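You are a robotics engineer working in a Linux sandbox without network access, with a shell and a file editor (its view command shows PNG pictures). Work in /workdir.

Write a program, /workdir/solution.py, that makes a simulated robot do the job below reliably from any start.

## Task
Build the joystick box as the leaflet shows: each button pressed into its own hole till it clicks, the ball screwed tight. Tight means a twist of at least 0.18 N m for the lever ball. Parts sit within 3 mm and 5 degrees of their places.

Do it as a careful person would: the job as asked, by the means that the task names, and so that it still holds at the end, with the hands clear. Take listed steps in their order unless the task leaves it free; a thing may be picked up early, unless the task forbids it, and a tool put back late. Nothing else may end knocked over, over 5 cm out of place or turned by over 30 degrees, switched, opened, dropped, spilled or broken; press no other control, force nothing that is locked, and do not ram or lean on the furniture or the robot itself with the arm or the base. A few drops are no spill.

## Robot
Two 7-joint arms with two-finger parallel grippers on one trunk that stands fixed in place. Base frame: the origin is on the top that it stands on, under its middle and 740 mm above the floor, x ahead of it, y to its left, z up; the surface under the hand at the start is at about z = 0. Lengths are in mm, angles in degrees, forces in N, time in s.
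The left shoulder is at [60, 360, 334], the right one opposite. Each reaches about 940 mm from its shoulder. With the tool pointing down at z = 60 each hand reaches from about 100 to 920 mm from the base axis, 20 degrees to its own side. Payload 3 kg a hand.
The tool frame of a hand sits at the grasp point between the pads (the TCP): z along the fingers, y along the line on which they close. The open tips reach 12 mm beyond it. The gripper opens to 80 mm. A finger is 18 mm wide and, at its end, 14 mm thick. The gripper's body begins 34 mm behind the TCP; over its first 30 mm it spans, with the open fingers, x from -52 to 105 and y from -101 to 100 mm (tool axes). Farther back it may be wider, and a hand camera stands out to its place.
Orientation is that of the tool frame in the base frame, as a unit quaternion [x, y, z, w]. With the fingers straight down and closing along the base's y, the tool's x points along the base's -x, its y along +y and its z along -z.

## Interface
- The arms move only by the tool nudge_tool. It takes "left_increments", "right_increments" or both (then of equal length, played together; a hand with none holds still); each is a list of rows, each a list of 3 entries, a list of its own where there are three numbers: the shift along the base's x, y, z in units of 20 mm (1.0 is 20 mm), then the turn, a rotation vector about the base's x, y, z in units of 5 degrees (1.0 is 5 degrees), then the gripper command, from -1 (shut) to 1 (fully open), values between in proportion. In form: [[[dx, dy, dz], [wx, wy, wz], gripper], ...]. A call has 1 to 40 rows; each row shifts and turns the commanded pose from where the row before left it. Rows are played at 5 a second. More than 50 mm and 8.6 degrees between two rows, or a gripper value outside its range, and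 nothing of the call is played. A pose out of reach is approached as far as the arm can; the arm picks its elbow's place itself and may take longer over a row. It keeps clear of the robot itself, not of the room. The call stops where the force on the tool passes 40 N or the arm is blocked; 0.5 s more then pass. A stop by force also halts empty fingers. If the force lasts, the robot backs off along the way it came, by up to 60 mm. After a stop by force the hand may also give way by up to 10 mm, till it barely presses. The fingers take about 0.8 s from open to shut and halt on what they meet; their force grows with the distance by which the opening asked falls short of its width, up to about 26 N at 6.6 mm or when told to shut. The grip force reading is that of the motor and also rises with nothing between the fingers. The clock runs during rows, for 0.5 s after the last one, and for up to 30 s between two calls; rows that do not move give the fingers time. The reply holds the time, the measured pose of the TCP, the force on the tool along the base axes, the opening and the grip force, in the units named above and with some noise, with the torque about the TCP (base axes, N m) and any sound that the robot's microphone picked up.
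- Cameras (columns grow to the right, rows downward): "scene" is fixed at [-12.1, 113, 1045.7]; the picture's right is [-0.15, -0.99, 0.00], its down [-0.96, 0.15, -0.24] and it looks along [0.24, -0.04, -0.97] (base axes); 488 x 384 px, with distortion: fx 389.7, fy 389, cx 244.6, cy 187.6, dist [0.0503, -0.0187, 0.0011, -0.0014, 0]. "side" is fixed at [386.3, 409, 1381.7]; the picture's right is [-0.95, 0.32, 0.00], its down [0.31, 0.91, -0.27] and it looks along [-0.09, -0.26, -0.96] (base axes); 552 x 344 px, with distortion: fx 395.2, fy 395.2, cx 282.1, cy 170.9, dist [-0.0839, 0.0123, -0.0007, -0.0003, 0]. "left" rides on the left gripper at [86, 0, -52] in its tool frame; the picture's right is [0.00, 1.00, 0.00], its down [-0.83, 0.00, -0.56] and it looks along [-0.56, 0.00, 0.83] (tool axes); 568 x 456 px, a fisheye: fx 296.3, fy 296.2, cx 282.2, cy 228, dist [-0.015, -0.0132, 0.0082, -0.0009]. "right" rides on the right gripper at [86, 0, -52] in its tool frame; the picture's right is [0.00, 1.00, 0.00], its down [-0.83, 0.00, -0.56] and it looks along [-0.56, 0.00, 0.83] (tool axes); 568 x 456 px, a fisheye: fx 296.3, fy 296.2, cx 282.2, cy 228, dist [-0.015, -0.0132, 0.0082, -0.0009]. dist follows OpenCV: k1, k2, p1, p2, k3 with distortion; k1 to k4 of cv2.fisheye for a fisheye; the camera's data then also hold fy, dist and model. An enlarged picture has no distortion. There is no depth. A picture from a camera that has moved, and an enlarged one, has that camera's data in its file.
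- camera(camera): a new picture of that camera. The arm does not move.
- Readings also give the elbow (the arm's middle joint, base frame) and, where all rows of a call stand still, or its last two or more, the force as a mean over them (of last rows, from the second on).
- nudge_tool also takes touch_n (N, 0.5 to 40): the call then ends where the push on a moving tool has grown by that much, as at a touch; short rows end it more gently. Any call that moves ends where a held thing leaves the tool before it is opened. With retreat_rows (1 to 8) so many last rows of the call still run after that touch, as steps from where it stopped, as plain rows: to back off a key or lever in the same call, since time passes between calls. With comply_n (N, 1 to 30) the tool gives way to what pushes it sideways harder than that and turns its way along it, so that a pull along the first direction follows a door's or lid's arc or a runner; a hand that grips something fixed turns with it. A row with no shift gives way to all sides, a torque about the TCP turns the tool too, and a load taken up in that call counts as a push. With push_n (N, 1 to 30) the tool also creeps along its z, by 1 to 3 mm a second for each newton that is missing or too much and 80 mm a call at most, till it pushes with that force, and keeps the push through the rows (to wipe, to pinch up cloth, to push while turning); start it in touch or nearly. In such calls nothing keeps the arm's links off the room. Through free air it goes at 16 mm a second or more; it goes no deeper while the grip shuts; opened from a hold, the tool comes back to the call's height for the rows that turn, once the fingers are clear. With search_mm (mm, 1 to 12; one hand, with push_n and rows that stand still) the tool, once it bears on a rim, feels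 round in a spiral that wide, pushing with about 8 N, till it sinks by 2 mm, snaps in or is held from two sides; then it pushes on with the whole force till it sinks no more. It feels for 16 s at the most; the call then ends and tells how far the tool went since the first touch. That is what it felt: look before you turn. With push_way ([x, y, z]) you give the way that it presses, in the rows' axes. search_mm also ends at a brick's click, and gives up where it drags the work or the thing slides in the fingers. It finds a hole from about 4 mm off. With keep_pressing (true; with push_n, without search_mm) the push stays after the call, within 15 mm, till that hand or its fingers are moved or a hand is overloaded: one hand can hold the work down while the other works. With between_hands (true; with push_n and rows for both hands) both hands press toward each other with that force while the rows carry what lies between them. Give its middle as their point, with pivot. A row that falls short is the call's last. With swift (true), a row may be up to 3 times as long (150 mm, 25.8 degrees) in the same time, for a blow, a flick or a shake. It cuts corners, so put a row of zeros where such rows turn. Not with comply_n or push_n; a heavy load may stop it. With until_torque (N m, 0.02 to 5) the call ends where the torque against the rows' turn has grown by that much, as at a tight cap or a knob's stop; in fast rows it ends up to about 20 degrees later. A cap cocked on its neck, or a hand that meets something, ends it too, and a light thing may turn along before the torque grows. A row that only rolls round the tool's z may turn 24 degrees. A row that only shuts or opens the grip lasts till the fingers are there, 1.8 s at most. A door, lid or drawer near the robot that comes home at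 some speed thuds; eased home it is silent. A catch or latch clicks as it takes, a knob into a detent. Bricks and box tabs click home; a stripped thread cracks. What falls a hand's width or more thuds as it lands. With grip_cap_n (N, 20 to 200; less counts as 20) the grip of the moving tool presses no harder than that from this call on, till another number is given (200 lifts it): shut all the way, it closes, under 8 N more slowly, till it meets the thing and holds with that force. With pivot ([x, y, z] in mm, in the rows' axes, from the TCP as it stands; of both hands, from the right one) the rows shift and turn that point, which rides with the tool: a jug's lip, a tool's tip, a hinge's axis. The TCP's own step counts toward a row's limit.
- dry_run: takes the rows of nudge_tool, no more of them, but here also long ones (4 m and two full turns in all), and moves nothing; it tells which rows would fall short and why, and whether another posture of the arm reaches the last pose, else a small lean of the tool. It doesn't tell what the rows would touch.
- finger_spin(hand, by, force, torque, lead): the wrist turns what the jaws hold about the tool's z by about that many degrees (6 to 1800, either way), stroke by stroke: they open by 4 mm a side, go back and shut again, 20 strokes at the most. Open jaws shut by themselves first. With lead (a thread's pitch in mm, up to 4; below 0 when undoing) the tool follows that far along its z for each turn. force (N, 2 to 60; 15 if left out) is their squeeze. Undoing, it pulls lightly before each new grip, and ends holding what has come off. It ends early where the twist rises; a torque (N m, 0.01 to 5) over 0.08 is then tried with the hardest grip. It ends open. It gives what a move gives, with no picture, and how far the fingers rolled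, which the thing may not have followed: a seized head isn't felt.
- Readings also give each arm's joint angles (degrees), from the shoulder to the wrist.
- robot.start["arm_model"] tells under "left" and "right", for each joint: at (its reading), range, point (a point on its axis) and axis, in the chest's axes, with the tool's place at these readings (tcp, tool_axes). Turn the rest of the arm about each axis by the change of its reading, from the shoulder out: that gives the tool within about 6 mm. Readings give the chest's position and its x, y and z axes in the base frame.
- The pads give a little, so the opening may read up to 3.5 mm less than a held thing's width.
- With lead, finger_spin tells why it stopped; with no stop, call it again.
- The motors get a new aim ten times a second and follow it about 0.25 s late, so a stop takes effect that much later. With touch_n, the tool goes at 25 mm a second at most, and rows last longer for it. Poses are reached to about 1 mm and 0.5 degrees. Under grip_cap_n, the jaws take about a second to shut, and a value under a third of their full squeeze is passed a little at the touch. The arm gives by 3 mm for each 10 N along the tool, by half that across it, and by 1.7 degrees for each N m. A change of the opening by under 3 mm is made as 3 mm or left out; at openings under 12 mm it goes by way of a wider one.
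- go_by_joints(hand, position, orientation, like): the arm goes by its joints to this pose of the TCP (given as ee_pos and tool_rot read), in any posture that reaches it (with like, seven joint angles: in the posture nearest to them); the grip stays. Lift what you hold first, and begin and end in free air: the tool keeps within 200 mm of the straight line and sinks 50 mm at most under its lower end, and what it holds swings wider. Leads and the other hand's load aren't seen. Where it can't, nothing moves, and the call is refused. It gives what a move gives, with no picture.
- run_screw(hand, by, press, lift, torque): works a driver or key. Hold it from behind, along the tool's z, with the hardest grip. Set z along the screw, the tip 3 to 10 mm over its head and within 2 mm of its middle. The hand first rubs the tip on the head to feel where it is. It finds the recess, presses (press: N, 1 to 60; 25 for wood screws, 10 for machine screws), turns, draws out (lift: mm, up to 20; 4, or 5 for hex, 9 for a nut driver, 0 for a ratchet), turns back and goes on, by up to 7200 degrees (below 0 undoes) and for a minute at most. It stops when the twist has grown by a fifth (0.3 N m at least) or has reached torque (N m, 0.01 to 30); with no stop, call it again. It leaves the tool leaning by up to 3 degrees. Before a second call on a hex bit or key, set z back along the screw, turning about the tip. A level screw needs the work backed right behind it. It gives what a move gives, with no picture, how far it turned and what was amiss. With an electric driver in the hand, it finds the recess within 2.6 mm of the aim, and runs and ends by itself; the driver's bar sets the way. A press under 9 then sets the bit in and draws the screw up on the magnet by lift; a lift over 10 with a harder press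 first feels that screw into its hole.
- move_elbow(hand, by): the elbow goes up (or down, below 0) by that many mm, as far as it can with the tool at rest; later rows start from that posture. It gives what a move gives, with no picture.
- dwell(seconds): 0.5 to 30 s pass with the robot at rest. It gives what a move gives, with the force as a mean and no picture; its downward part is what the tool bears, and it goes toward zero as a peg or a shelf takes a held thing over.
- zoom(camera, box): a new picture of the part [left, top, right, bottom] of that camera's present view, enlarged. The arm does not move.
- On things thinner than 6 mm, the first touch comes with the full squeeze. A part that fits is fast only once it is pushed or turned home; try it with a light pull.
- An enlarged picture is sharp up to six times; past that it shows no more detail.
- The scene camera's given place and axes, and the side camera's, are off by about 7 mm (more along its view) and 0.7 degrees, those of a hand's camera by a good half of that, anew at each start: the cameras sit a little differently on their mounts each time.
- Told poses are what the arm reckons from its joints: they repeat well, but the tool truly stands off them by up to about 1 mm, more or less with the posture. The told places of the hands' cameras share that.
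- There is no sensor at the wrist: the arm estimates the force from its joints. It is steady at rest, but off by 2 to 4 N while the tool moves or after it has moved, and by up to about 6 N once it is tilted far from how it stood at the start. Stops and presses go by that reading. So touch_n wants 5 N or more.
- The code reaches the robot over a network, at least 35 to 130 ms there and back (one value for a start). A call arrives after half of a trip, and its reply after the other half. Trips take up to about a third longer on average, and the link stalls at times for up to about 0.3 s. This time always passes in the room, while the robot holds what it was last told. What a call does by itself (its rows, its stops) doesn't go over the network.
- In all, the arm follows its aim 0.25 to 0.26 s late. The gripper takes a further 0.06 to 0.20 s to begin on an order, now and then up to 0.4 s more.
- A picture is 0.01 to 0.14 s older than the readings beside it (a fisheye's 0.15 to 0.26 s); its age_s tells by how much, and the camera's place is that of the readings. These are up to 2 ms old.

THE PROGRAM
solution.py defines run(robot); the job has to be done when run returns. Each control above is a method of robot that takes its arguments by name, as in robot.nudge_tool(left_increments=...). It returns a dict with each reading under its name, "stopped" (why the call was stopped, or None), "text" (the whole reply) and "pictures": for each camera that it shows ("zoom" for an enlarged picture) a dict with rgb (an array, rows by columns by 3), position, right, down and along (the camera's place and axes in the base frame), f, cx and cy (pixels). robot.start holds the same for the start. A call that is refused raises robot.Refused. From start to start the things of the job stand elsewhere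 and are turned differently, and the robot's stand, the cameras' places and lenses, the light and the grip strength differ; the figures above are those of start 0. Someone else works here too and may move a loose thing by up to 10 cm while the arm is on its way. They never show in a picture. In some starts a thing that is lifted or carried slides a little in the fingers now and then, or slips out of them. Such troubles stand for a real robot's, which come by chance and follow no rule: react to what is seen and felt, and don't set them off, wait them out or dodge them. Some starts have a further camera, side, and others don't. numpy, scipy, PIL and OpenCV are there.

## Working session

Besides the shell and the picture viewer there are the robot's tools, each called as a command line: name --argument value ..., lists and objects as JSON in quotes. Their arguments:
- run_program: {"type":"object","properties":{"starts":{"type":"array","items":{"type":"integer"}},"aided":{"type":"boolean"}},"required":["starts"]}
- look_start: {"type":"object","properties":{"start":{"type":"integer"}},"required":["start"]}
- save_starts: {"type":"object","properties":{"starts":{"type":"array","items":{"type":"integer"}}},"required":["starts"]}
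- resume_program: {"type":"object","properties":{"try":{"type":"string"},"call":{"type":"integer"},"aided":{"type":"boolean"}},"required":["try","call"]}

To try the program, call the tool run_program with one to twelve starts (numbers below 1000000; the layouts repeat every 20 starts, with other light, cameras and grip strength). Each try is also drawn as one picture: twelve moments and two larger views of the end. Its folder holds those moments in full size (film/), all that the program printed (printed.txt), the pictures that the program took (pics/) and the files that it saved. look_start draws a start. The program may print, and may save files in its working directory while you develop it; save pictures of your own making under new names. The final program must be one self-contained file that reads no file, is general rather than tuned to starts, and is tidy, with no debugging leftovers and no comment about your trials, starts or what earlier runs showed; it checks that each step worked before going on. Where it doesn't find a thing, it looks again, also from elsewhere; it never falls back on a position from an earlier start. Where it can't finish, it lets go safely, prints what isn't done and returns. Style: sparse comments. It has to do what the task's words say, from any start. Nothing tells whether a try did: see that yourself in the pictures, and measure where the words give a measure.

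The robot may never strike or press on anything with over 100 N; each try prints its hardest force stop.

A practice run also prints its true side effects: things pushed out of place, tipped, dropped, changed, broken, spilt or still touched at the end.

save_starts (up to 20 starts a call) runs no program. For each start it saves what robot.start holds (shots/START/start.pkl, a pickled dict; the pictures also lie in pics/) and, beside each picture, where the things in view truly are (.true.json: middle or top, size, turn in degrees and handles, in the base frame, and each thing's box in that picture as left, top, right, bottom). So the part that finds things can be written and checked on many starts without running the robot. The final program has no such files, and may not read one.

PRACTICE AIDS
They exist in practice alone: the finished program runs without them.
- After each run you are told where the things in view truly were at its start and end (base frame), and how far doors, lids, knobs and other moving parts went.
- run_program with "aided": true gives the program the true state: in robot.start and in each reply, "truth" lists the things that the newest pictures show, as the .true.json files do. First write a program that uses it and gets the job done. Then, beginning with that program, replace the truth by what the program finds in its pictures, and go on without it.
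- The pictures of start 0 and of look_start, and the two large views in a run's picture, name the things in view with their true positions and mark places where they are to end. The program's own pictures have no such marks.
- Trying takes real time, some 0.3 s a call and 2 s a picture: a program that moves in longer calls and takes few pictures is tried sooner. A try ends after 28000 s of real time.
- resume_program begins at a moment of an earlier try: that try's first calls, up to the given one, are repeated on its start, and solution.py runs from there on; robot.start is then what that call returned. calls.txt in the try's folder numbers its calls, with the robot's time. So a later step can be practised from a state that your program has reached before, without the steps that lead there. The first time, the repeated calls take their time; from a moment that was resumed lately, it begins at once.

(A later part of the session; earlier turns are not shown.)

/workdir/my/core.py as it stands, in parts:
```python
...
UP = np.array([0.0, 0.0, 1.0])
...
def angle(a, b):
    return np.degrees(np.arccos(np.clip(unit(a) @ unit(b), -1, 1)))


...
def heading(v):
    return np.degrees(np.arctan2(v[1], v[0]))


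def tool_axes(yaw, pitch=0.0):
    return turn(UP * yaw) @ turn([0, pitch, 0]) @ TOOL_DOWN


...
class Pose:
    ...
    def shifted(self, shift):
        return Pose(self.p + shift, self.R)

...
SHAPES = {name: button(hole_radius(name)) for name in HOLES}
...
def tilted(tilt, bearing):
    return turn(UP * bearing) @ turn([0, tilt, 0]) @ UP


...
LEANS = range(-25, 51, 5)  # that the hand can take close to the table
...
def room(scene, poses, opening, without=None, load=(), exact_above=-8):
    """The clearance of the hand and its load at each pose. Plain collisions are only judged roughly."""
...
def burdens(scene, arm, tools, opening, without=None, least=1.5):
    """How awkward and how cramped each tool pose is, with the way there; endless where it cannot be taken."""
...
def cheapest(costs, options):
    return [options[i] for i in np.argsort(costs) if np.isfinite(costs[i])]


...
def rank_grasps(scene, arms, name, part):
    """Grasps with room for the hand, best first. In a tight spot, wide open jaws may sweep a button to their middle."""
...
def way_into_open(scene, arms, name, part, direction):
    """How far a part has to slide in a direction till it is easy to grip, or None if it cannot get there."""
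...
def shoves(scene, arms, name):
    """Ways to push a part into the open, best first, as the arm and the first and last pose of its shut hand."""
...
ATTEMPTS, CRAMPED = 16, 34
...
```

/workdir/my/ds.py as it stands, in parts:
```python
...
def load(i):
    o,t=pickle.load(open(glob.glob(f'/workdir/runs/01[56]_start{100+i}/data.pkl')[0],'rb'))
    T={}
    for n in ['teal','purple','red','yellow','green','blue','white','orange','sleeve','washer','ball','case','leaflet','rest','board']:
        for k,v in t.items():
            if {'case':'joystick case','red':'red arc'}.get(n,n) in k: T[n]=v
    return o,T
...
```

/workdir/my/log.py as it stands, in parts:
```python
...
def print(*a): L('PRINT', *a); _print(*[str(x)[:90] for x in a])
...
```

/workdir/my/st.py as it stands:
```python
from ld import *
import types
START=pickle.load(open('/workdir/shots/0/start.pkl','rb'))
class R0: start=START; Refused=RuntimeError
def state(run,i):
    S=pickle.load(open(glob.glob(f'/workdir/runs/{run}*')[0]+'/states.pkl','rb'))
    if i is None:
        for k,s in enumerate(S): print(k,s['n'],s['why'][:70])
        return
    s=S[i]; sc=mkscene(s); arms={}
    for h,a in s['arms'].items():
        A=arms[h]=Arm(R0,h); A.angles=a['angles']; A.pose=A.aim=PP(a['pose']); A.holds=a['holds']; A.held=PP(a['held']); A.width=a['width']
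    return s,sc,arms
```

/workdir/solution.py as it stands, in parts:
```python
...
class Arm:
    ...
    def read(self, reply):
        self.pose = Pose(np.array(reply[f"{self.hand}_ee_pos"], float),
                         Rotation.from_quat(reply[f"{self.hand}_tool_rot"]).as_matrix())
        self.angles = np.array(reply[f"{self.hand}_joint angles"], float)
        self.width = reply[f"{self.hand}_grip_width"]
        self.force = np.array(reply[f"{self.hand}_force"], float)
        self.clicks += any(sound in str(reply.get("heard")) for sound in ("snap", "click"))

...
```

View /workdir/runs/047_start1117/film.png

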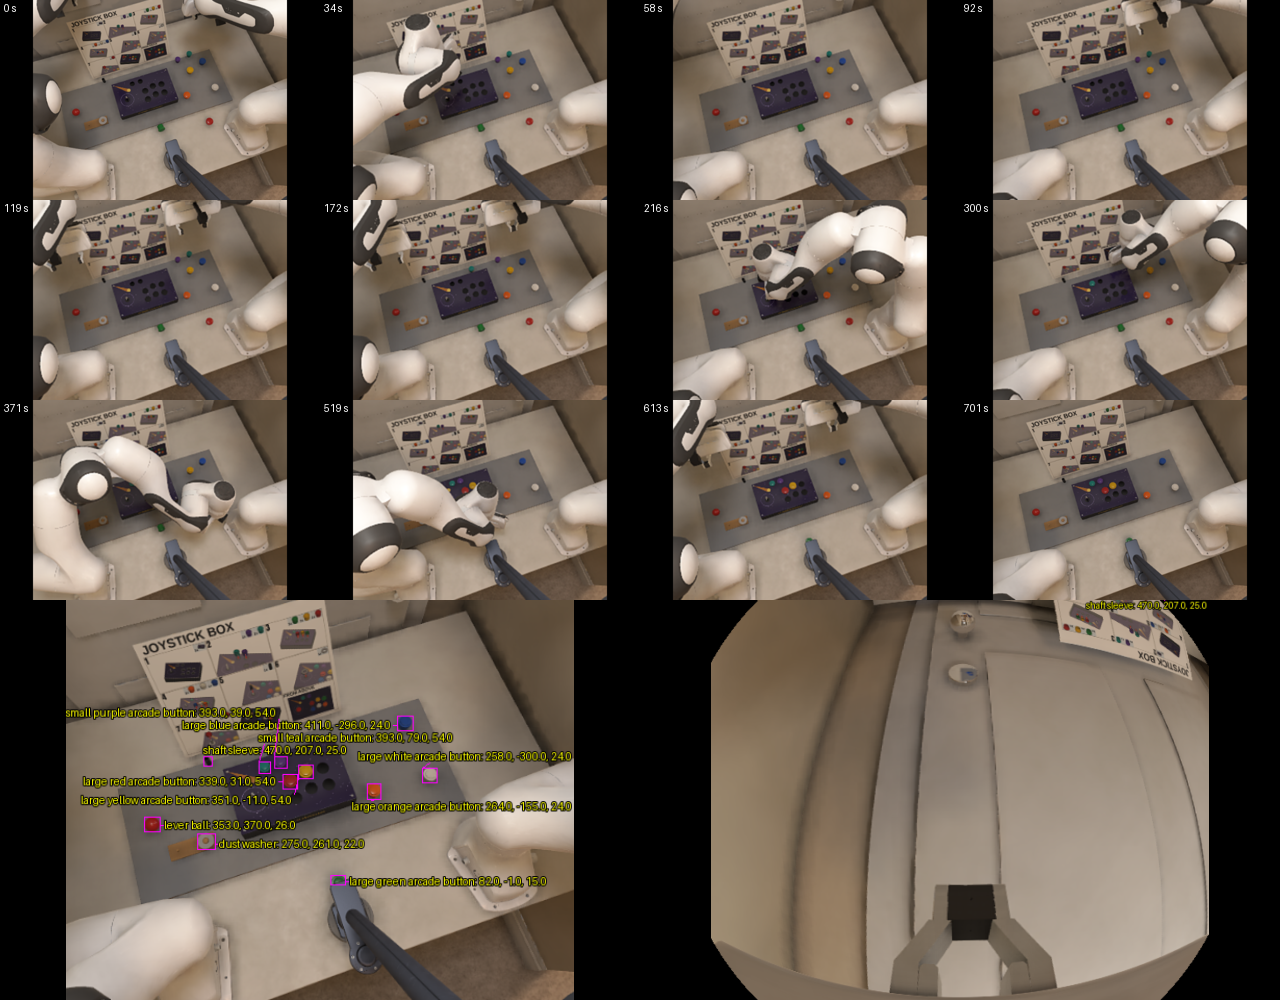

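```bash
cd /workdir && md5sum solution.py && grep -n "camera" runs/047_start1110/calls.txt | cut -d: -f2 | tr '\n' ';'; echo; ls runs/047_start1110/pics | tr '\n' ' ' | cut -c1-1500; ls runs/047_start1110/film
```

```text
340e9e1df2d24226b35e88b62ccf328a  solution.py
8 9.3 s camera;9 9.9 s camera;18 15.8 s camera;19 16.5 s camera;92 86.5 s camera;100 103.9 s camera;303 317.2 s camera;310 331.6 s camera;319 339.8 s camera;320 340.5 s camera;335 351.4 s camera;336 352.1 s camera;
000_left.json 000_left.png 000_right.json 000_right.png 000_scene.json 000_scene.png 000_side.json 000_side.png 009_left.json 009_left.png 010_right.json 010_right.png 020_left.json 020_left.png 021_right.json 021_right.png 048_zoom.json 048_zoom.png 052_zoom.json 052_zoom.png 057_zoom.json 057_zoom.png 084_zoom.json 084_zoom.png 091_zoom.json 091_zoom.png 097_zoom.json 097_zoom.png 107_left.json 107_left.png 108_zoom.json 108_zoom.png 109_zoom.json 109_zoom.png 110_zoom.json 110_zoom.png 111_zoom.json 111_zoom.png 113_zoom.json 113_zoom.png 114_zoom.json 114_zoom.png 115_zoom.json 115_zoom.png 116_right.json 116_right.png 118_zoom.json 118_zoom.png 119_zoom.json 119_zoom.png 120_zoom.json 120_zoom.png 122_zoom.json 122_zoom.png 133_zoom.json 133_zoom.png 154_zoom.json 154_zoom.png 164_zoom.json 164_zoom.png 190_zoom.json 190_zoom.png 206_zoom.json 206_zoom.png 216_zoom.json 216_zoom.png 259_zoom.json 259_zoom.png 283_zoom.json 283_zoom.png 289_zoom.json 289_zoom.png 309_zoom.json 309_zoom.png 321_zoom.json 321_zoom.png 339_left.json 339_left.png 340_zoom.json 340_zoom.png 341_zoom.json 341_zoom.png 342_zoom.json 342_zoom.png 343_zoom.json 343_zoom.png 344_zoom.json 344_zoom.png 346_zoom.json 346_zoom.png 347_right.json 347_right.png 348_zoom.json 348_zoom.png 356_left.json 356_left.png 357_right.json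 357_right.png 373_left.json 373_left.png 374_right.json 374_right.png 380_zoom.json 380_zoom.png 381_zoom.json 381_zoom.png 414_zoom.json 414_zoom.png 440_zoom.json 440_zoom.png
00_0s.png
01_34s.png
02_68s.png
03_110s.png
04_157s.png
05_219s.png
06_306s.png
07_424s.png
08_603s.png
09_707s.png
10_829s.png
11_1002s.png
```

```bash
cd /workdir && sed -n 280,304p runs/047_start1110/calls.txt | tr '\n' ';'; python3 - <<'E'
import cv2,numpy as np
d='/workdir/runs/047_start1110/'
ims=[cv2.imread(d+f) for f in ('film/06_306s.png','pics/309_zoom.png','pics/321_zoom.png')]
ims=[cv2.resize(i,(int(i.shape[1]*420/i.shape[0]),420)) for i in ims]
cv2.imwrite('/tmp/k.png',np.hstack(ims))
import json
for f in ('309','321'): print(json.load(open(d+'pics/%s_zoom.json'%f))['position'])
E
```

```text
280 288.5 s nudge_tool;281 288.7 s dry_run;282 288.8 s dry_run;283 288.8 s dry_run;284 292.4 s nudge_tool;285 292.5 s dry_run;286 292.5 s zoom;287 294.1 s nudge_tool;288 295.1 s nudge_tool;289 296.1 s nudge_tool;290 297.0 s nudge_tool;291 298.0 s nudge_tool;292 299.5 s nudge_tool;293 306.1 s nudge_tool;294 306.7 s nudge_tool;295 306.9 s dry_run;296 310.4 s nudge_tool;297 311.6 s go_by_joints;298 311.6 s dry_run;299 312.8 s nudge_tool;300 312.9 s dry_run;301 316.1 s nudge_tool;302 317.1 s go_by_joints;303 317.2 s camera;304 317.9 s zoom;[368.8, -164.8, 153.8]
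[373.8, 123.1, 160.7]
```

View /tmp/k.png

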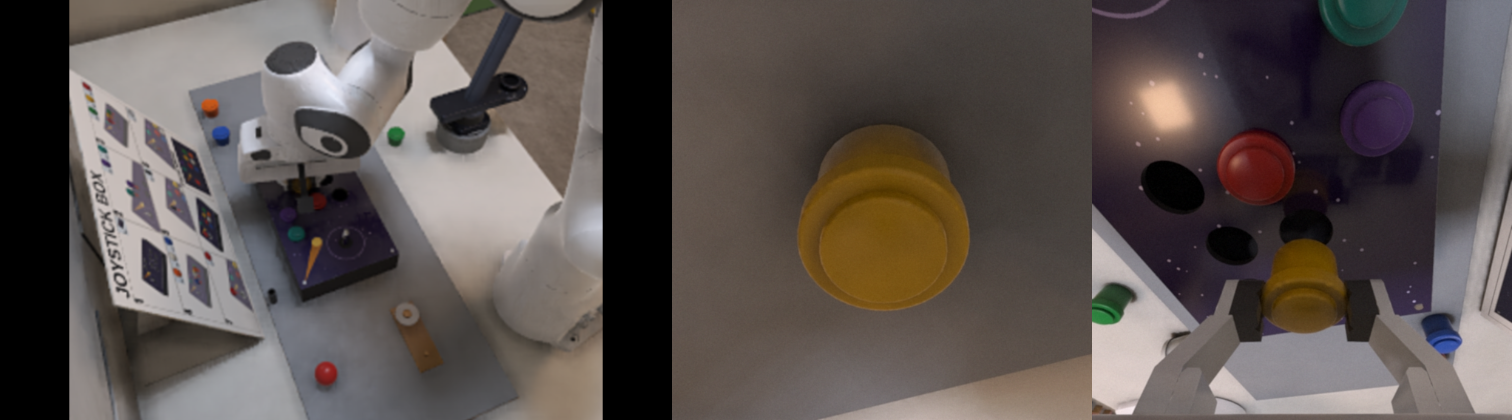

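```bash
cd /workdir/my && cat > d21.py <<'E'
from st import *
import time
from multiprocessing import Pool
s,sc,arms=state('043_start694',0)
sc.fitted=['teal','purple']; 
for a in arms.values(): a.holds=None
A=[arms['left'],arms['right']]
def one(p):
    part=Pose(np.array([*p,15.]),np.eye(3)); sc.loose={'green':part}; t=time.time()
    R=rank_grasps(sc,A,'green',part); S=shoves(sc,A,'green') if not R or R[0].cost>CRAMPED else None
    return p,R and round(float(R[0].cost)),S and len(S),round(time.time()-t)
P=[(x,y) for y in (0,25,50,70) for x in (20,45,68,82,95,108) if np.hypot(x,y)>66]
for r in Pool(2).map(one,P): print(r,end=' ')
E
time python3 d21.py
```

```text
((68, 0), [], [], 6) ((82, 0), [], [], 10) ((95, 0), [], [], 13) ((108, 0), 20, None, 11) ((68, 25), [], [], 8) ((82, 25), [], [], 12) ((95, 25), 33, None, 8) ((108, 25), 13, None, 6) ((45, 50), 23, None, 5) ((68, 50), 14, None, 4) ((82, 50), 13, None, 2) ((95, 50), 7, None, 2) ((108, 50), 5, None, 2) ((20, 70), 18, None, 7) ((45, 70), 12, None, 3) ((68, 70), 8, None, 2) ((82, 70), 6, None, 2) ((95, 70), 5, None, 1) ((108, 70), 4, None, 1) 
real	0m54.326s
user	1m43.691s
sys	0m1.328s
```

```bash
cd /workdir/my && cat > d22.py <<'E'
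from st import *
import time
from multiprocessing import Pool
s,sc,arms=state('043_start694',0)
sc.fitted=['teal','purple']
for a in arms.values(): a.holds=None
A=[arms['left'],arms['right']]
def shoves2(scene, arms, name, finger, behind, leans):
    part, size = scene.loose[name], SHAPES[name].half_size.min()
    costs, options = [], []; opening=80*bool(finger); n=0
    for bearing in range(0, 360, 30):
        direction=scene.board.R @ tilted(90, bearing)
        distance = way_into_open(scene, arms, name, part, direction)
        for aside, up in product((0, 7, -7, 12, -12), (-0.5, 0.2)) if distance else ():
            tip = part.p + np.cross(UP, direction) * aside + UP * up * size - direction * behind
            firsts = [Pose(tip - axes @ [0, finger, 12] + UP * 9 * abs(axes[2, 0]), axes)
                      for axes in (tool_axes(*at) for at in product(range(0, 360, 15), leans))]
            for gone in range(0, distance + 21, 20):
                gaps = room(scene, [first.shifted(direction * gone) for first in firsts], opening, name) if firsts else []
                firsts = [first for first, gap in zip(firsts, gaps) if gap > 0]
            n+=len(firsts)
            lasts = [first.shifted(direction * (distance + 20)) for first in firsts]
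            for arm in arms if firsts else ():
                burden = np.maximum(*(burdens(scene, arm, tools, opening, name, least=0) for tools in (firsts, lasts)))
                costs += list(burden + distance / 30 + abs(aside) / 2 + 3 * up)
                options += [(arm.hand[0], bearing,distance,aside,up,round(heading(-f.R[:,0])),round(angle(f.axis,-UP)*np.sign(f.R[2,0]))) for f in firsts]
    o=cheapest(costs, options); return n,len(o),o[:1]
def one(p):
    part=Pose(np.array([*p,15.]),np.eye(3)); sc.loose={'green':part}
    return p,[(f,shoves2(sc,A,'green',f,44,LEANS)) for f in (47,-47)]
for r in Pool(2).map(one,[(68,0),(82,0),(95,0),(68,25),(82,25),(75,-12)]): print(r)
E
time python3 d22.py
```

```text
((68, 0), [(47, (0, 0, [])), (-47, (0, 0, []))])
((82, 0), [(47, (0, 0, [])), (-47, (0, 0, []))])
((95, 0), [(47, (5, 10, [('r', 270, 80, 7, 0.2, 30, 50)])), (-47, (5, 10, [('l', 90, 80, -7, 0.2, -30, 50)]))])
((68, 25), [(47, (0, 0, [])), (-47, (0, 0, []))])
((82, 25), [(47, (0, 0, [])), (-47, (13, 25, [('l', 330, 80, 0, 0.2, 15, 50)]))])
((75, -12), [(47, (0, 0, [])), (-47, (0, 0, []))])
real	0m46.262s
user	1m23.185s
sys	0m1.863s
```

run_program --starts '[250017,31014,478215,90310,612516,777719,13407,845605,503201,969909]'

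```text
start 250017: the program ran to its end; ended at 959 s after 728 calls; force stops 0; side effects: none; picture: runs/048_start250017/film.png
truly, at the start (base frame, mm): shaft sleeve middle [470.0, 207.0, 25.0], turned 86.0 degrees; dust washer middle [275.0, 261.0, 22.0], turned 90.0 degrees; large red arcade button middle [111.0, -211.0, 15.0], turned 70.0 degrees; large yellow arcade button middle [384.0, -218.0, 24.0], turned 104.0 degrees; large green arcade button middle [154.0, 15.0, 16.0], turned 108.0 degrees; large blue arcade button middle [411.0, -296.0, 24.0], turned -50.0 degrees; large white arcade button middle [258.0, -300.0, 24.0], turned -36.0 degrees; large orange arcade button middle [264.0, -155.0, 24.0], turned 36.0 degrees; small teal arcade button middle [473.0, -247.0, 24.0], turned -64.0 degrees; small purple arcade button middle [461.0, -180.0, 24.0], turned 38.0 degrees; lever ball middle [353.0, 370.0, 26.0], turned -131.0 degrees; joystick box leaflet middle [602.0, 51.0, 133.0], turned -89.0 degrees; joystick case middle [335.0, 35.0, 55.0], turned -90.0 degrees; peg rest middle [275.0, 295.0, 17.0], turned -90.0 degrees; grey project board middle [325.0, 35.0, 5.0], turned -90.0 degrees
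truly, at the end (base frame, mm): shaft sleeve middle [324.0, 122.0, 75.0], turned 52.0 degrees; dust washer middle [323.0, 123.0, 60.0], turned 89.0 degrees; large red arcade button middle [340.0, 30.0, 54.0], turned 91.0 degrees; large yellow arcade button middle [352.0, -12.0, 54.0], turned 108.0 degrees; large green arcade button middle [348.0, -54.0, 54.0], turned -120.0 degrees; large blue arcade button middle [296.0, 30.0, 54.0], turned -92.0 degrees; large white arcade button middle [308.0, -12.0, 54.0], turned 25.0 degrees; large orange arcade button middle [304.0, -54.0, 54.0], turned 16.0 degrees; small teal arcade button middle [394.0, 78.0, 54.0], turned -54.0 degrees; small purple arcade button middle [394.0, 38.0, 54.0], turned 46.0 degrees; lever ball middle [324.0, 122.0, 107.0], turned -150.0 degrees

start 31014: the program ran to its end; ended at 1030 s after 844 calls; force stops 0; side effects: none; picture: runs/048_start31014/film.png
truly, at the start (base frame, mm): shaft sleeve middle [464.0, 206.0, 25.0], turned 114.0 degrees; dust washer middle [275.0, 311.0, 22.0], turned 90.0 degrees; large red arcade button middle [148.0, -269.0, 16.0], turned -53.0 degrees; large yellow arcade button middle [446.0, -216.0, 24.0], turned 131.0 degrees; large green arcade button middle [185.0, 72.0, 24.0], turned -92.0 degrees; large blue arcade button middle [278.0, -209.0, 24.0], turned 14.0 degrees; large white arcade button middle [67.0, -170.0, 15.0], turned 139.0 degrees; large orange arcade button middle [345.0, -257.0, 24.0], turned 22.0 degrees; small teal arcade button middle [242.0, -353.0, 13.0], turned 42.0 degrees; small purple arcade button middle [437.0, -143.0, 24.0], turned 167.0 degrees; lever ball middle [290.0, 436.0, 26.0],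 turned 65.0 degrees; joystick box leaflet middle [589.0, 99.0, 133.0], turned -90.0 degrees; joystick case middle [335.0, 85.0, 55.0], turned -90.0 degrees; grey project board middle [325.0, 85.0, 5.0], turned -90.0 degrees
truly, at the end (base frame, mm): shaft sleeve middle [324.0, 173.0, 75.0], turned 61.0 degrees; dust washer middle [325.0, 173.0, 60.0], turned 123.0 degrees; large red arcade button middle [340.0, 80.0, 54.0], turned -162.0 degrees; large yellow arcade button middle [352.0, 38.0, 54.0], turned 131.0 degrees; large green arcade button middle [348.0, -4.0, 54.0], turned -133.0 degrees; large blue arcade button middle [296.0, 80.0, 54.0], turned -25.0 degrees; large white arcade button middle [308.0, 38.0, 54.0], turned 96.0 degrees; large orange arcade button middle [304.0, -4.0, 54.0], turned -1.0 degrees; small teal arcade button middle [394.0, 128.0, 54.0], turned 137.0 degrees; small purple arcade button middle [394.0, 88.0, 54.0], turned 171.0 degrees; lever ball middle [324.0, 172.0, 107.0], turned 26.0 degrees
the red part slipped out of the fingers

start 478215: the program ran to its end; ended at 1018 s after 771 calls; force stops 0; side effects: none; picture: runs/048_start478215/film.png
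truly, at the start (base frame, mm): shaft sleeve middle [541.0, 241.0, 13.0], turned -80.0 degrees; dust washer middle [325.0, 311.0, 22.0], turned 90.0 degrees; large red arcade button middle [233.0, -240.0, 24.0], turned -39.0 degrees; large yellow arcade button middle [507.0, -251.0, 24.0], turned -35.0 degrees; large green arcade button middle [190.0, -89.0, 15.0], turned -117.0 degrees; large blue arcade button middle [400.0, -255.0, 24.0], turned 159.0 degrees; large white arcade button middle [141.0, -188.0, 15.0], turned -3.0 degrees; large orange arcade button middle [293.0, -330.0, 19.0], turned 73.0 degrees; small teal arcade button middle [461.0, -176.0, 24.0], turned 110.0 degrees; small purple arcade button middle [428.0, -106.0, 24.0], turned -97.0 degrees; lever ball middle [274.0, 458.0, 26.0], turned 116.0 degrees; joystick box leaflet middle [650.0, 85.0, 133.0], turned -90.0 degrees; joystick case middle [385.0, 85.0, 55.0], turned -90.0 degrees; grey project board middle [375.0, 85.0, 5.0], turned -90.0 degrees; peg rest middle [325.0, 345.0, 17.0], turned -90.0 degrees
truly, at the end (base frame, mm): shaft sleeve middle [375.0, 173.0, 75.0], turned -27.0 degrees; dust washer middle [374.0, 173.0, 60.0], turned 78.0 degrees; large red arcade button middle [390.0, 81.0, 54.0], turned -38.0 degrees; large yellow arcade button middle [402.0, 39.0, 54.0], turned -16.0 degrees; large green arcade button middle [398.0, -3.0, 54.0], turned -97.0 degrees; large blue arcade button middle [346.0, 81.0, 54.0], turned 118.0 degrees; large white arcade button middle [358.0, 39.0, 54.0], turned 124.0 degrees; large orange arcade button middle [354.0, -3.0, 54.0], turned 36.0 degrees; small teal arcade button middle [444.0, 129.0, 54.0], turned 92.0 degrees;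 small purple arcade button middle [444.0, 89.0, 54.0], turned -90.0 degrees; lever ball middle [374.0, 173.0, 107.0], turned -105.0 degrees
the teal part slipped out of the fingers

start 90310: the program ran to its end; ended at 1003 s after 768 calls; force stops 0; side effects: none; picture: runs/048_start90310/film.png
truly, at the start (base frame, mm): shaft sleeve middle [463.0, 203.0, 25.0], turned 71.0 degrees; dust washer middle [275.0, 311.0, 22.0], turned 90.0 degrees; large red arcade button middle [192.0, -285.0, 24.0], turned 98.0 degrees; large yellow arcade button middle [339.0, -247.0, 24.0], turned 72.0 degrees; large green arcade button middle [130.0, -34.0, 15.0], turned -107.0 degrees; large blue arcade button middle [446.0, -155.0, 24.0], turned 47.0 degrees; large white arcade button middle [150.0, -130.0, 16.0], turned 90.0 degrees; large orange arcade button middle [446.0, -234.0, 24.0], turned -104.0 degrees; small teal arcade button middle [425.0, -287.0, 24.0], turned 37.0 degrees; small purple arcade button middle [459.0, -90.0, 24.0], turned -123.0 degrees; lever ball middle [429.0, 351.0, 26.0], turned -103.0 degrees; joystick box leaflet middle [592.0, 47.0, 133.0], turned -90.0 degrees; joystick case middle [335.0, 85.0, 55.0], turned -90.0 degrees; grey project board middle [325.0, 85.0, 5.0], turned -90.0 degrees; peg rest middle [275.0, 345.0, 17.0], turned -90.0 degrees
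truly, at the end (base frame, mm): shaft sleeve middle [323.0, 173.0, 75.0], turned 20.0 degrees; dust washer middle [323.0, 174.0, 60.0], turned 81.0 degrees; large red arcade button middle [340.0, 81.0, 54.0], turned 90.0 degrees; large yellow arcade button middle [352.0, 39.0, 54.0], turned 77.0 degrees; large green arcade button middle [348.0, -3.0, 54.0], turned 40.0 degrees; large blue arcade button middle [296.0, 81.0, 54.0], turned 20.0 degrees; large white arcade button middle [308.0, 39.0, 54.0], turned -161.0 degrees; large orange arcade button middle [304.0, -3.0, 54.0], turned -120.0 degrees; small teal arcade button middle [394.0, 129.0, 54.0], turned 58.0 degrees; small purple arcade button middle [394.0, 89.0, 54.0], turned -114.0 degrees; lever ball middle [323.0, 173.0, 107.0], turned -127.0 degrees
the purple part was not gripped

start 612516: the program ran to its end; ended at 1065 s after 812 calls; force stops 0; side effects: none; picture: runs/048_start612516/film.png
truly, at the start (base frame, mm): shaft sleeve middle [510.0, 241.0, 25.0], turned -38.0 degrees; dust washer middle [325.0, 361.0, 22.0], turned 90.0 degrees; large red arcade button middle [196.0, -208.0, 16.0], turned 93.0 degrees; large yellow arcade button middle [468.0, -208.0, 24.0], turned -120.0 degrees; large green arcade button middle [234.0, 8.0, 24.0], turned -76.0 degrees; large blue arcade button middle [389.0, -247.0, 24.0], turned 29.0 degrees; large white arcade button middle [281.0, -168.0, 24.0], turned -9.0 degrees; large orange arcade button middle [194.0, -250.0, 16.0], turned 166.0 degrees; small teal arcade button middle [403.0, -95.0, 24.0], turned 14.0 degrees; small purple arcade button middle [456.0, -54.0, 24.0], turned -107.0 degrees; lever ball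 middle [493.0, 367.0, 26.0], turned -7.0 degrees; joystick box leaflet middle [646.0, 139.0, 133.0], turned -90.0 degrees; joystick case middle [385.0, 135.0, 55.0], turned -90.0 degrees; grey project board middle [375.0, 135.0, 5.0], turned -90.0 degrees
truly, at the end (base frame, mm): shaft sleeve middle [374.0, 222.0, 75.0], turned -72.0 degrees; dust washer middle [374.0, 222.0, 60.0], turned 90.0 degrees; large red arcade button middle [390.0, 131.0, 54.0], turned 25.0 degrees; large yellow arcade button middle [402.0, 89.0, 54.0], turned -113.0 degrees; large green arcade button middle [398.0, 47.0, 54.0], turned -9.0 degrees; large blue arcade button middle [346.0, 131.0, 54.0], turned 69.0 degrees; large white arcade button middle [358.0, 89.0, 54.0], turned 60.0 degrees; large orange arcade button middle [354.0, 47.0, 54.0], turned 154.0 degrees; small teal arcade button middle [444.0, 179.0, 54.0], turned 22.0 degrees; small purple arcade button middle [444.0, 139.0, 54.0], turned -103.0 degrees; lever ball middle [374.0, 223.0, 107.0], turned -21.0 degrees
the green part slipped out of the fingers
the orange part is no longer where it was seen

start 777719: the program ran to its end; ended at 996 s after 780 calls; force stops 0; side effects: none; picture: runs/048_start777719/film.png
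truly, at the start (base frame, mm): shaft sleeve middle [421.0, 279.0, 25.0], turned -79.0 degrees; dust washer middle [325.0, 311.0, 22.0], turned 90.0 degrees; large red arcade button middle [107.0, -192.0, 15.0], turned -111.0 degrees; large yellow arcade button middle [336.0, -125.0, 24.0], turned -179.0 degrees; large green arcade button middle [252.0, -80.0, 24.0], turned 90.0 degrees; large blue arcade button middle [442.0, -302.0, 24.0], turned -128.0 degrees; large white arcade button middle [291.0, -265.0, 24.0], turned -141.0 degrees; large orange arcade button middle [500.0, -183.0, 24.0], turned -88.0 degrees; small teal arcade button middle [400.0, -207.0, 24.0], turned 45.0 degrees; small purple arcade button middle [435.0, -125.0, 24.0], turned 90.0 degrees; lever ball middle [269.0, 445.0, 26.0], turned -97.0 degrees; joystick box leaflet middle [645.0, 73.0, 133.0], turned -91.0 degrees; joystick case middle [385.0, 85.0, 55.0], turned -90.0 degrees; peg rest middle [325.0, 345.0, 17.0], turned -90.0 degrees; grey project board middle [375.0, 85.0, 5.0], turned -90.0 degrees
truly, at the end (base frame, mm): shaft sleeve middle [373.0, 172.0, 75.0], turned -78.0 degrees; dust washer middle [373.0, 172.0, 60.0], turned 77.0 degrees; large red arcade button middle [389.0, 80.0, 54.0], turned -92.0 degrees; large yellow arcade button middle [402.0, 38.0, 54.0], turned 178.0 degrees; large green arcade button middle [398.0, -4.0, 54.0], turned 97.0 degrees; large blue arcade button middle [345.0, 80.0, 54.0], turned -149.0 degrees; large white arcade button middle [358.0, 38.0, 54.0], turned -53.0 degrees; large orange arcade button middle [354.0, -4.0, 54.0], turned -125.0 degrees; small teal arcade button middle [443.0, 128.0, 54.0], turned 51.0 degrees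; small purple arcade button middle [443.0, 88.0, 54.0], turned 101.0 degrees; lever ball middle [373.0, 172.0, 107.0], turned -165.0 degrees
the white part slipped out of the fingers
the white part was not gripped

start 13407: the program ran to its end; ended at 980 s after 709 calls; force stops 0; side effects: none; picture: runs/048_start13407/film.png
truly, at the start (base frame, mm): shaft sleeve middle [480.0, 247.0, 25.0], turned -84.0 degrees; dust washer middle [325.0, 311.0, 22.0], turned 90.0 degrees; large red arcade button middle [194.0, -152.0, 16.0], turned -108.0 degrees; large yellow arcade button middle [283.0, -342.0, 15.0], turned 109.0 degrees; large green arcade button middle [235.0, 178.0, 24.0], turned -65.0 degrees; large blue arcade button middle [405.0, -232.0, 24.0], turned -5.0 degrees; large white arcade button middle [195.0, -259.0, 16.0], turned -105.0 degrees; large orange arcade button middle [353.0, -196.0, 24.0], turned 109.0 degrees; small teal arcade button middle [338.0, -340.0, 15.0], turned -40.0 degrees; small purple arcade button middle [487.0, -117.0, 24.0], turned 47.0 degrees; lever ball middle [365.0, 451.0, 26.0], turned -131.0 degrees; joystick box leaflet middle [641.0, 95.0, 133.0], turned -90.0 degrees; peg rest middle [325.0, 345.0, 17.0], turned -90.0 degrees; joystick case middle [385.0, 85.0, 55.0], turned -90.0 degrees; grey project board middle [375.0, 85.0, 5.0], turned -90.0 degrees
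truly, at the end (base frame, mm): shaft sleeve middle [374.0, 172.0, 75.0], turned -56.0 degrees; dust washer middle [374.0, 172.0, 60.0], turned 77.0 degrees; large red arcade button middle [390.0, 80.0, 54.0], turned -50.0 degrees; large yellow arcade button middle [402.0, 38.0, 54.0], turned 138.0 degrees; large green arcade button middle [398.0, -4.0, 54.0], turned -88.0 degrees; large blue arcade button middle [346.0, 80.0, 54.0], turned 49.0 degrees; large white arcade button middle [358.0, 38.0, 54.0], turned -49.0 degrees; large orange arcade button middle [354.0, -4.0, 54.0], turned 81.0 degrees; small teal arcade button middle [444.0, 129.0, 54.0], turned -11.0 degrees; small purple arcade button middle [444.0, 89.0, 54.0], turned 58.0 degrees; lever ball middle [374.0, 172.0, 107.0], turned -176.0 degrees

start 845605: the program ran to its end; ended at 1034 s after 771 calls; force stops 0; side effects: none; picture: runs/048_start845605/film.png
truly, at the start (base frame, mm): shaft sleeve middle [459.0, 311.0, 25.0], turned 154.0 degrees; dust washer middle [325.0, 311.0, 22.0], turned 90.0 degrees; large red arcade button middle [194.0, -145.0, 16.0], turned 58.0 degrees; large yellow arcade button middle [440.0, -343.0, 16.0], turned -172.0 degrees; large green arcade button middle [210.0, -26.0, 19.0], turned 100.0 degrees; large blue arcade button middle [466.0, -179.0, 24.0], turned -169.0 degrees; large white arcade button middle [231.0, -271.0, 24.0], turned -82.0 degrees; large orange arcade button middle [459.0, -243.0, 24.0], turned -26.0 degrees; small teal arcade button middle [520.0, -197.0, 24.0], turned -86.0 degrees; small purple arcade button middle [454.0, -103.0, 24.0], turned 81.0 degrees; lever ball middle [490.0, 361.0, 26.0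], turned -60.0 degrees; joystick box leaflet middle [646.0, 89.0, 133.0], turned -91.0 degrees; joystick case middle [385.0, 85.0, 55.0], turned -90.0 degrees; grey project board middle [375.0, 85.0, 5.0], turned -90.0 degrees; peg rest middle [325.0, 345.0, 17.0], turned -90.0 degrees
truly, at the end (base frame, mm): shaft sleeve middle [374.0, 173.0, 75.0], turned 148.0 degrees; dust washer middle [374.0, 173.0, 60.0], turned 74.0 degrees; large red arcade button middle [390.0, 81.0, 54.0], turned -170.0 degrees; large yellow arcade button middle [402.0, 39.0, 54.0], turned 137.0 degrees; large green arcade button middle [398.0, -3.0, 54.0], turned 174.0 degrees; large blue arcade button middle [346.0, 81.0, 54.0], turned 135.0 degrees; large white arcade button middle [358.0, 39.0, 54.0], turned -11.0 degrees; large orange arcade button middle [354.0, -3.0, 54.0], turned -45.0 degrees; small teal arcade button middle [444.0, 129.0, 54.0], turned -39.0 degrees; small purple arcade button middle [444.0, 89.0, 54.0], turned 90.0 degrees; lever ball middle [374.0, 173.0, 107.0], turned -93.0 degrees
the red part slipped out of the fingers

start 503201: the program ran to its end; ended at 1038 s after 801 calls; force stops 0; side effects: none; picture: runs/048_start503201/film.png
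truly, at the start (base frame, mm): shaft sleeve middle [516.0, 91.0, 25.0], turned 170.0 degrees; dust washer middle [325.0, 311.0, 22.0], turned 90.0 degrees; large red arcade button middle [210.0, -262.0, 15.0], turned 150.0 degrees; large yellow arcade button middle [440.0, -162.0, 24.0], turned -165.0 degrees; large green arcade button middle [177.0, 11.0, 15.0], turned 27.0 degrees; large blue arcade button middle [433.0, -342.0, 16.0], turned -168.0 degrees; large white arcade button middle [227.0, -206.0, 24.0], turned 78.0 degrees; large orange arcade button middle [257.0, -345.0, 16.0], turned -166.0 degrees; small teal arcade button middle [314.0, -171.0, 24.0], turned 160.0 degrees; small purple arcade button middle [512.0, 16.0, 24.0], turned -107.0 degrees; lever ball middle [363.0, 412.0, 26.0], turned -70.0 degrees; joystick box leaflet middle [648.0, 114.0, 133.0], turned -92.0 degrees; joystick case middle [385.0, 85.0, 55.0], turned -90.0 degrees; grey project board middle [375.0, 85.0, 5.0], turned -90.0 degrees; peg rest middle [325.0, 345.0, 17.0], turned -90.0 degrees
truly, at the end (base frame, mm): shaft sleeve middle [374.0, 172.0, 75.0], turned 143.0 degrees; dust washer middle [374.0, 172.0, 60.0], turned 79.0 degrees; large red arcade button middle [390.0, 81.0, 54.0], turned 151.0 degrees; large yellow arcade button middle [402.0, 39.0, 54.0], turned -164.0 degrees; large green arcade button middle [398.0, -3.0, 54.0], turned 33.0 degrees; large blue arcade button middle [346.0, 81.0, 54.0], turned -41.0 degrees; large white arcade button middle [358.0, 39.0, 54.0], turned 154.0 degrees; large orange arcade button middle [354.0, -3.0, 54.0], turned -83.0 degrees; small teal arcade button middle [444.0, 129.0, 54.0], turned 160.0 degrees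; small purple arcade button middle [444.0, 89.0, 54.0], turned -149.0 degrees; lever ball middle [374.0, 173.0, 107.0], turned -102.0 degrees
the yellow part was not gripped

start 969909: the program ran to its end; ended at 1074 s after 836 calls; force stops 0; side effects: none; picture: runs/048_start969909/film.png
truly, at the start (base frame, mm): shaft sleeve middle [417.0, 148.0, 25.0], turned -15.0 degrees; dust washer middle [325.0, 211.0, 22.0], turned 90.0 degrees; large red arcade button middle [156.0, -237.0, 15.0], turned -57.0 degrees; large yellow arcade button middle [303.0, -445.0, 16.0], turned 3.0 degrees; large green arcade button middle [198.0, -221.0, 16.0], turned -78.0 degrees; large blue arcade button middle [404.0, -236.0, 24.0], turned -145.0 degrees; large white arcade button middle [304.0, -294.0, 24.0], turned -149.0 degrees; large orange arcade button middle [397.0, -430.0, 19.0], turned -103.0 degrees; small teal arcade button middle [483.0, -298.0, 24.0], turned 127.0 degrees; small purple arcade button middle [469.0, -238.0, 24.0], turned 65.0 degrees; lever ball middle [396.0, 351.0, 26.0], turned 56.0 degrees; joystick box leaflet middle [647.0, -80.0, 133.0], turned -88.0 degrees; joystick case middle [385.0, -15.0, 55.0], turned -90.0 degrees; peg rest middle [325.0, 245.0, 17.0], turned -90.0 degrees; grey project board middle [375.0, -15.0, 5.0], turned -90.0 degrees
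truly, at the end (base frame, mm): shaft sleeve middle [374.0, 73.0, 75.0], turned -14.0 degrees; dust washer middle [374.0, 73.0, 60.0], turned 91.0 degrees; large red arcade button middle [390.0, -19.0, 54.0], turned -23.0 degrees; large yellow arcade button middle [402.0, -61.0, 54.0], turned 68.0 degrees; large green arcade button middle [398.0, -103.0, 54.0], turned 63.0 degrees; large blue arcade button middle [346.0, -19.0, 54.0], turned 173.0 degrees; large white arcade button middle [358.0, -61.0, 54.0], turned -82.0 degrees; large orange arcade button middle [354.0, -103.0, 54.0], turned -160.0 degrees; small teal arcade button middle [444.0, 29.0, 54.0], turned 148.0 degrees; small purple arcade button middle [444.0, -11.0, 54.0], turned 70.0 degrees; lever ball middle [374.0, 73.0, 107.0], turned -152.0 degrees
the green part slipped out of the fingers
the orange part is no longer where it was seen
```

```bash
cd /workdir && md5sum solution.py runs/04[678]*/solution.py | cut -c1-32 | sort | uniq -c; echo "slips: $(cat runs/04[678]*/printed.txt | grep -c 'slipped out') in $(grep -l 'slipped out' runs/04[678]*/printed.txt | wc -l) tries"; echo "missed grips: $(cat runs/04[678]*/printed.txt | grep -c 'not gripped')"; grep -H "not done\|passed its limit" runs/04[678]*/printed.txt | cut -c1-150
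```

```text
     31 340e9e1df2d24226b35e88b62ccf328a
slips: 15 in 11 tries
missed grips: 4
runs/047_start1110/printed.txt:stopped in row 1 (left hand): the force on the tool passed its limit at 40 N (the readings are from after the stop); th
runs/047_start1117/printed.txt:not done: green, blue, white, orange, sleeve, washer, ball
```

```bash
cd /workdir && md5sum solution.py my/final_v1.py && python3 -c "import ast;ast.parse(open('solution.py').read());print('parses')" && wc -l solution.py
```

```text
340e9e1df2d24226b35e88b62ccf328a  solution.py
340e9e1df2d24226b35e88b62ccf328a  my/final_v1.py
parses
1841 solution.py
```

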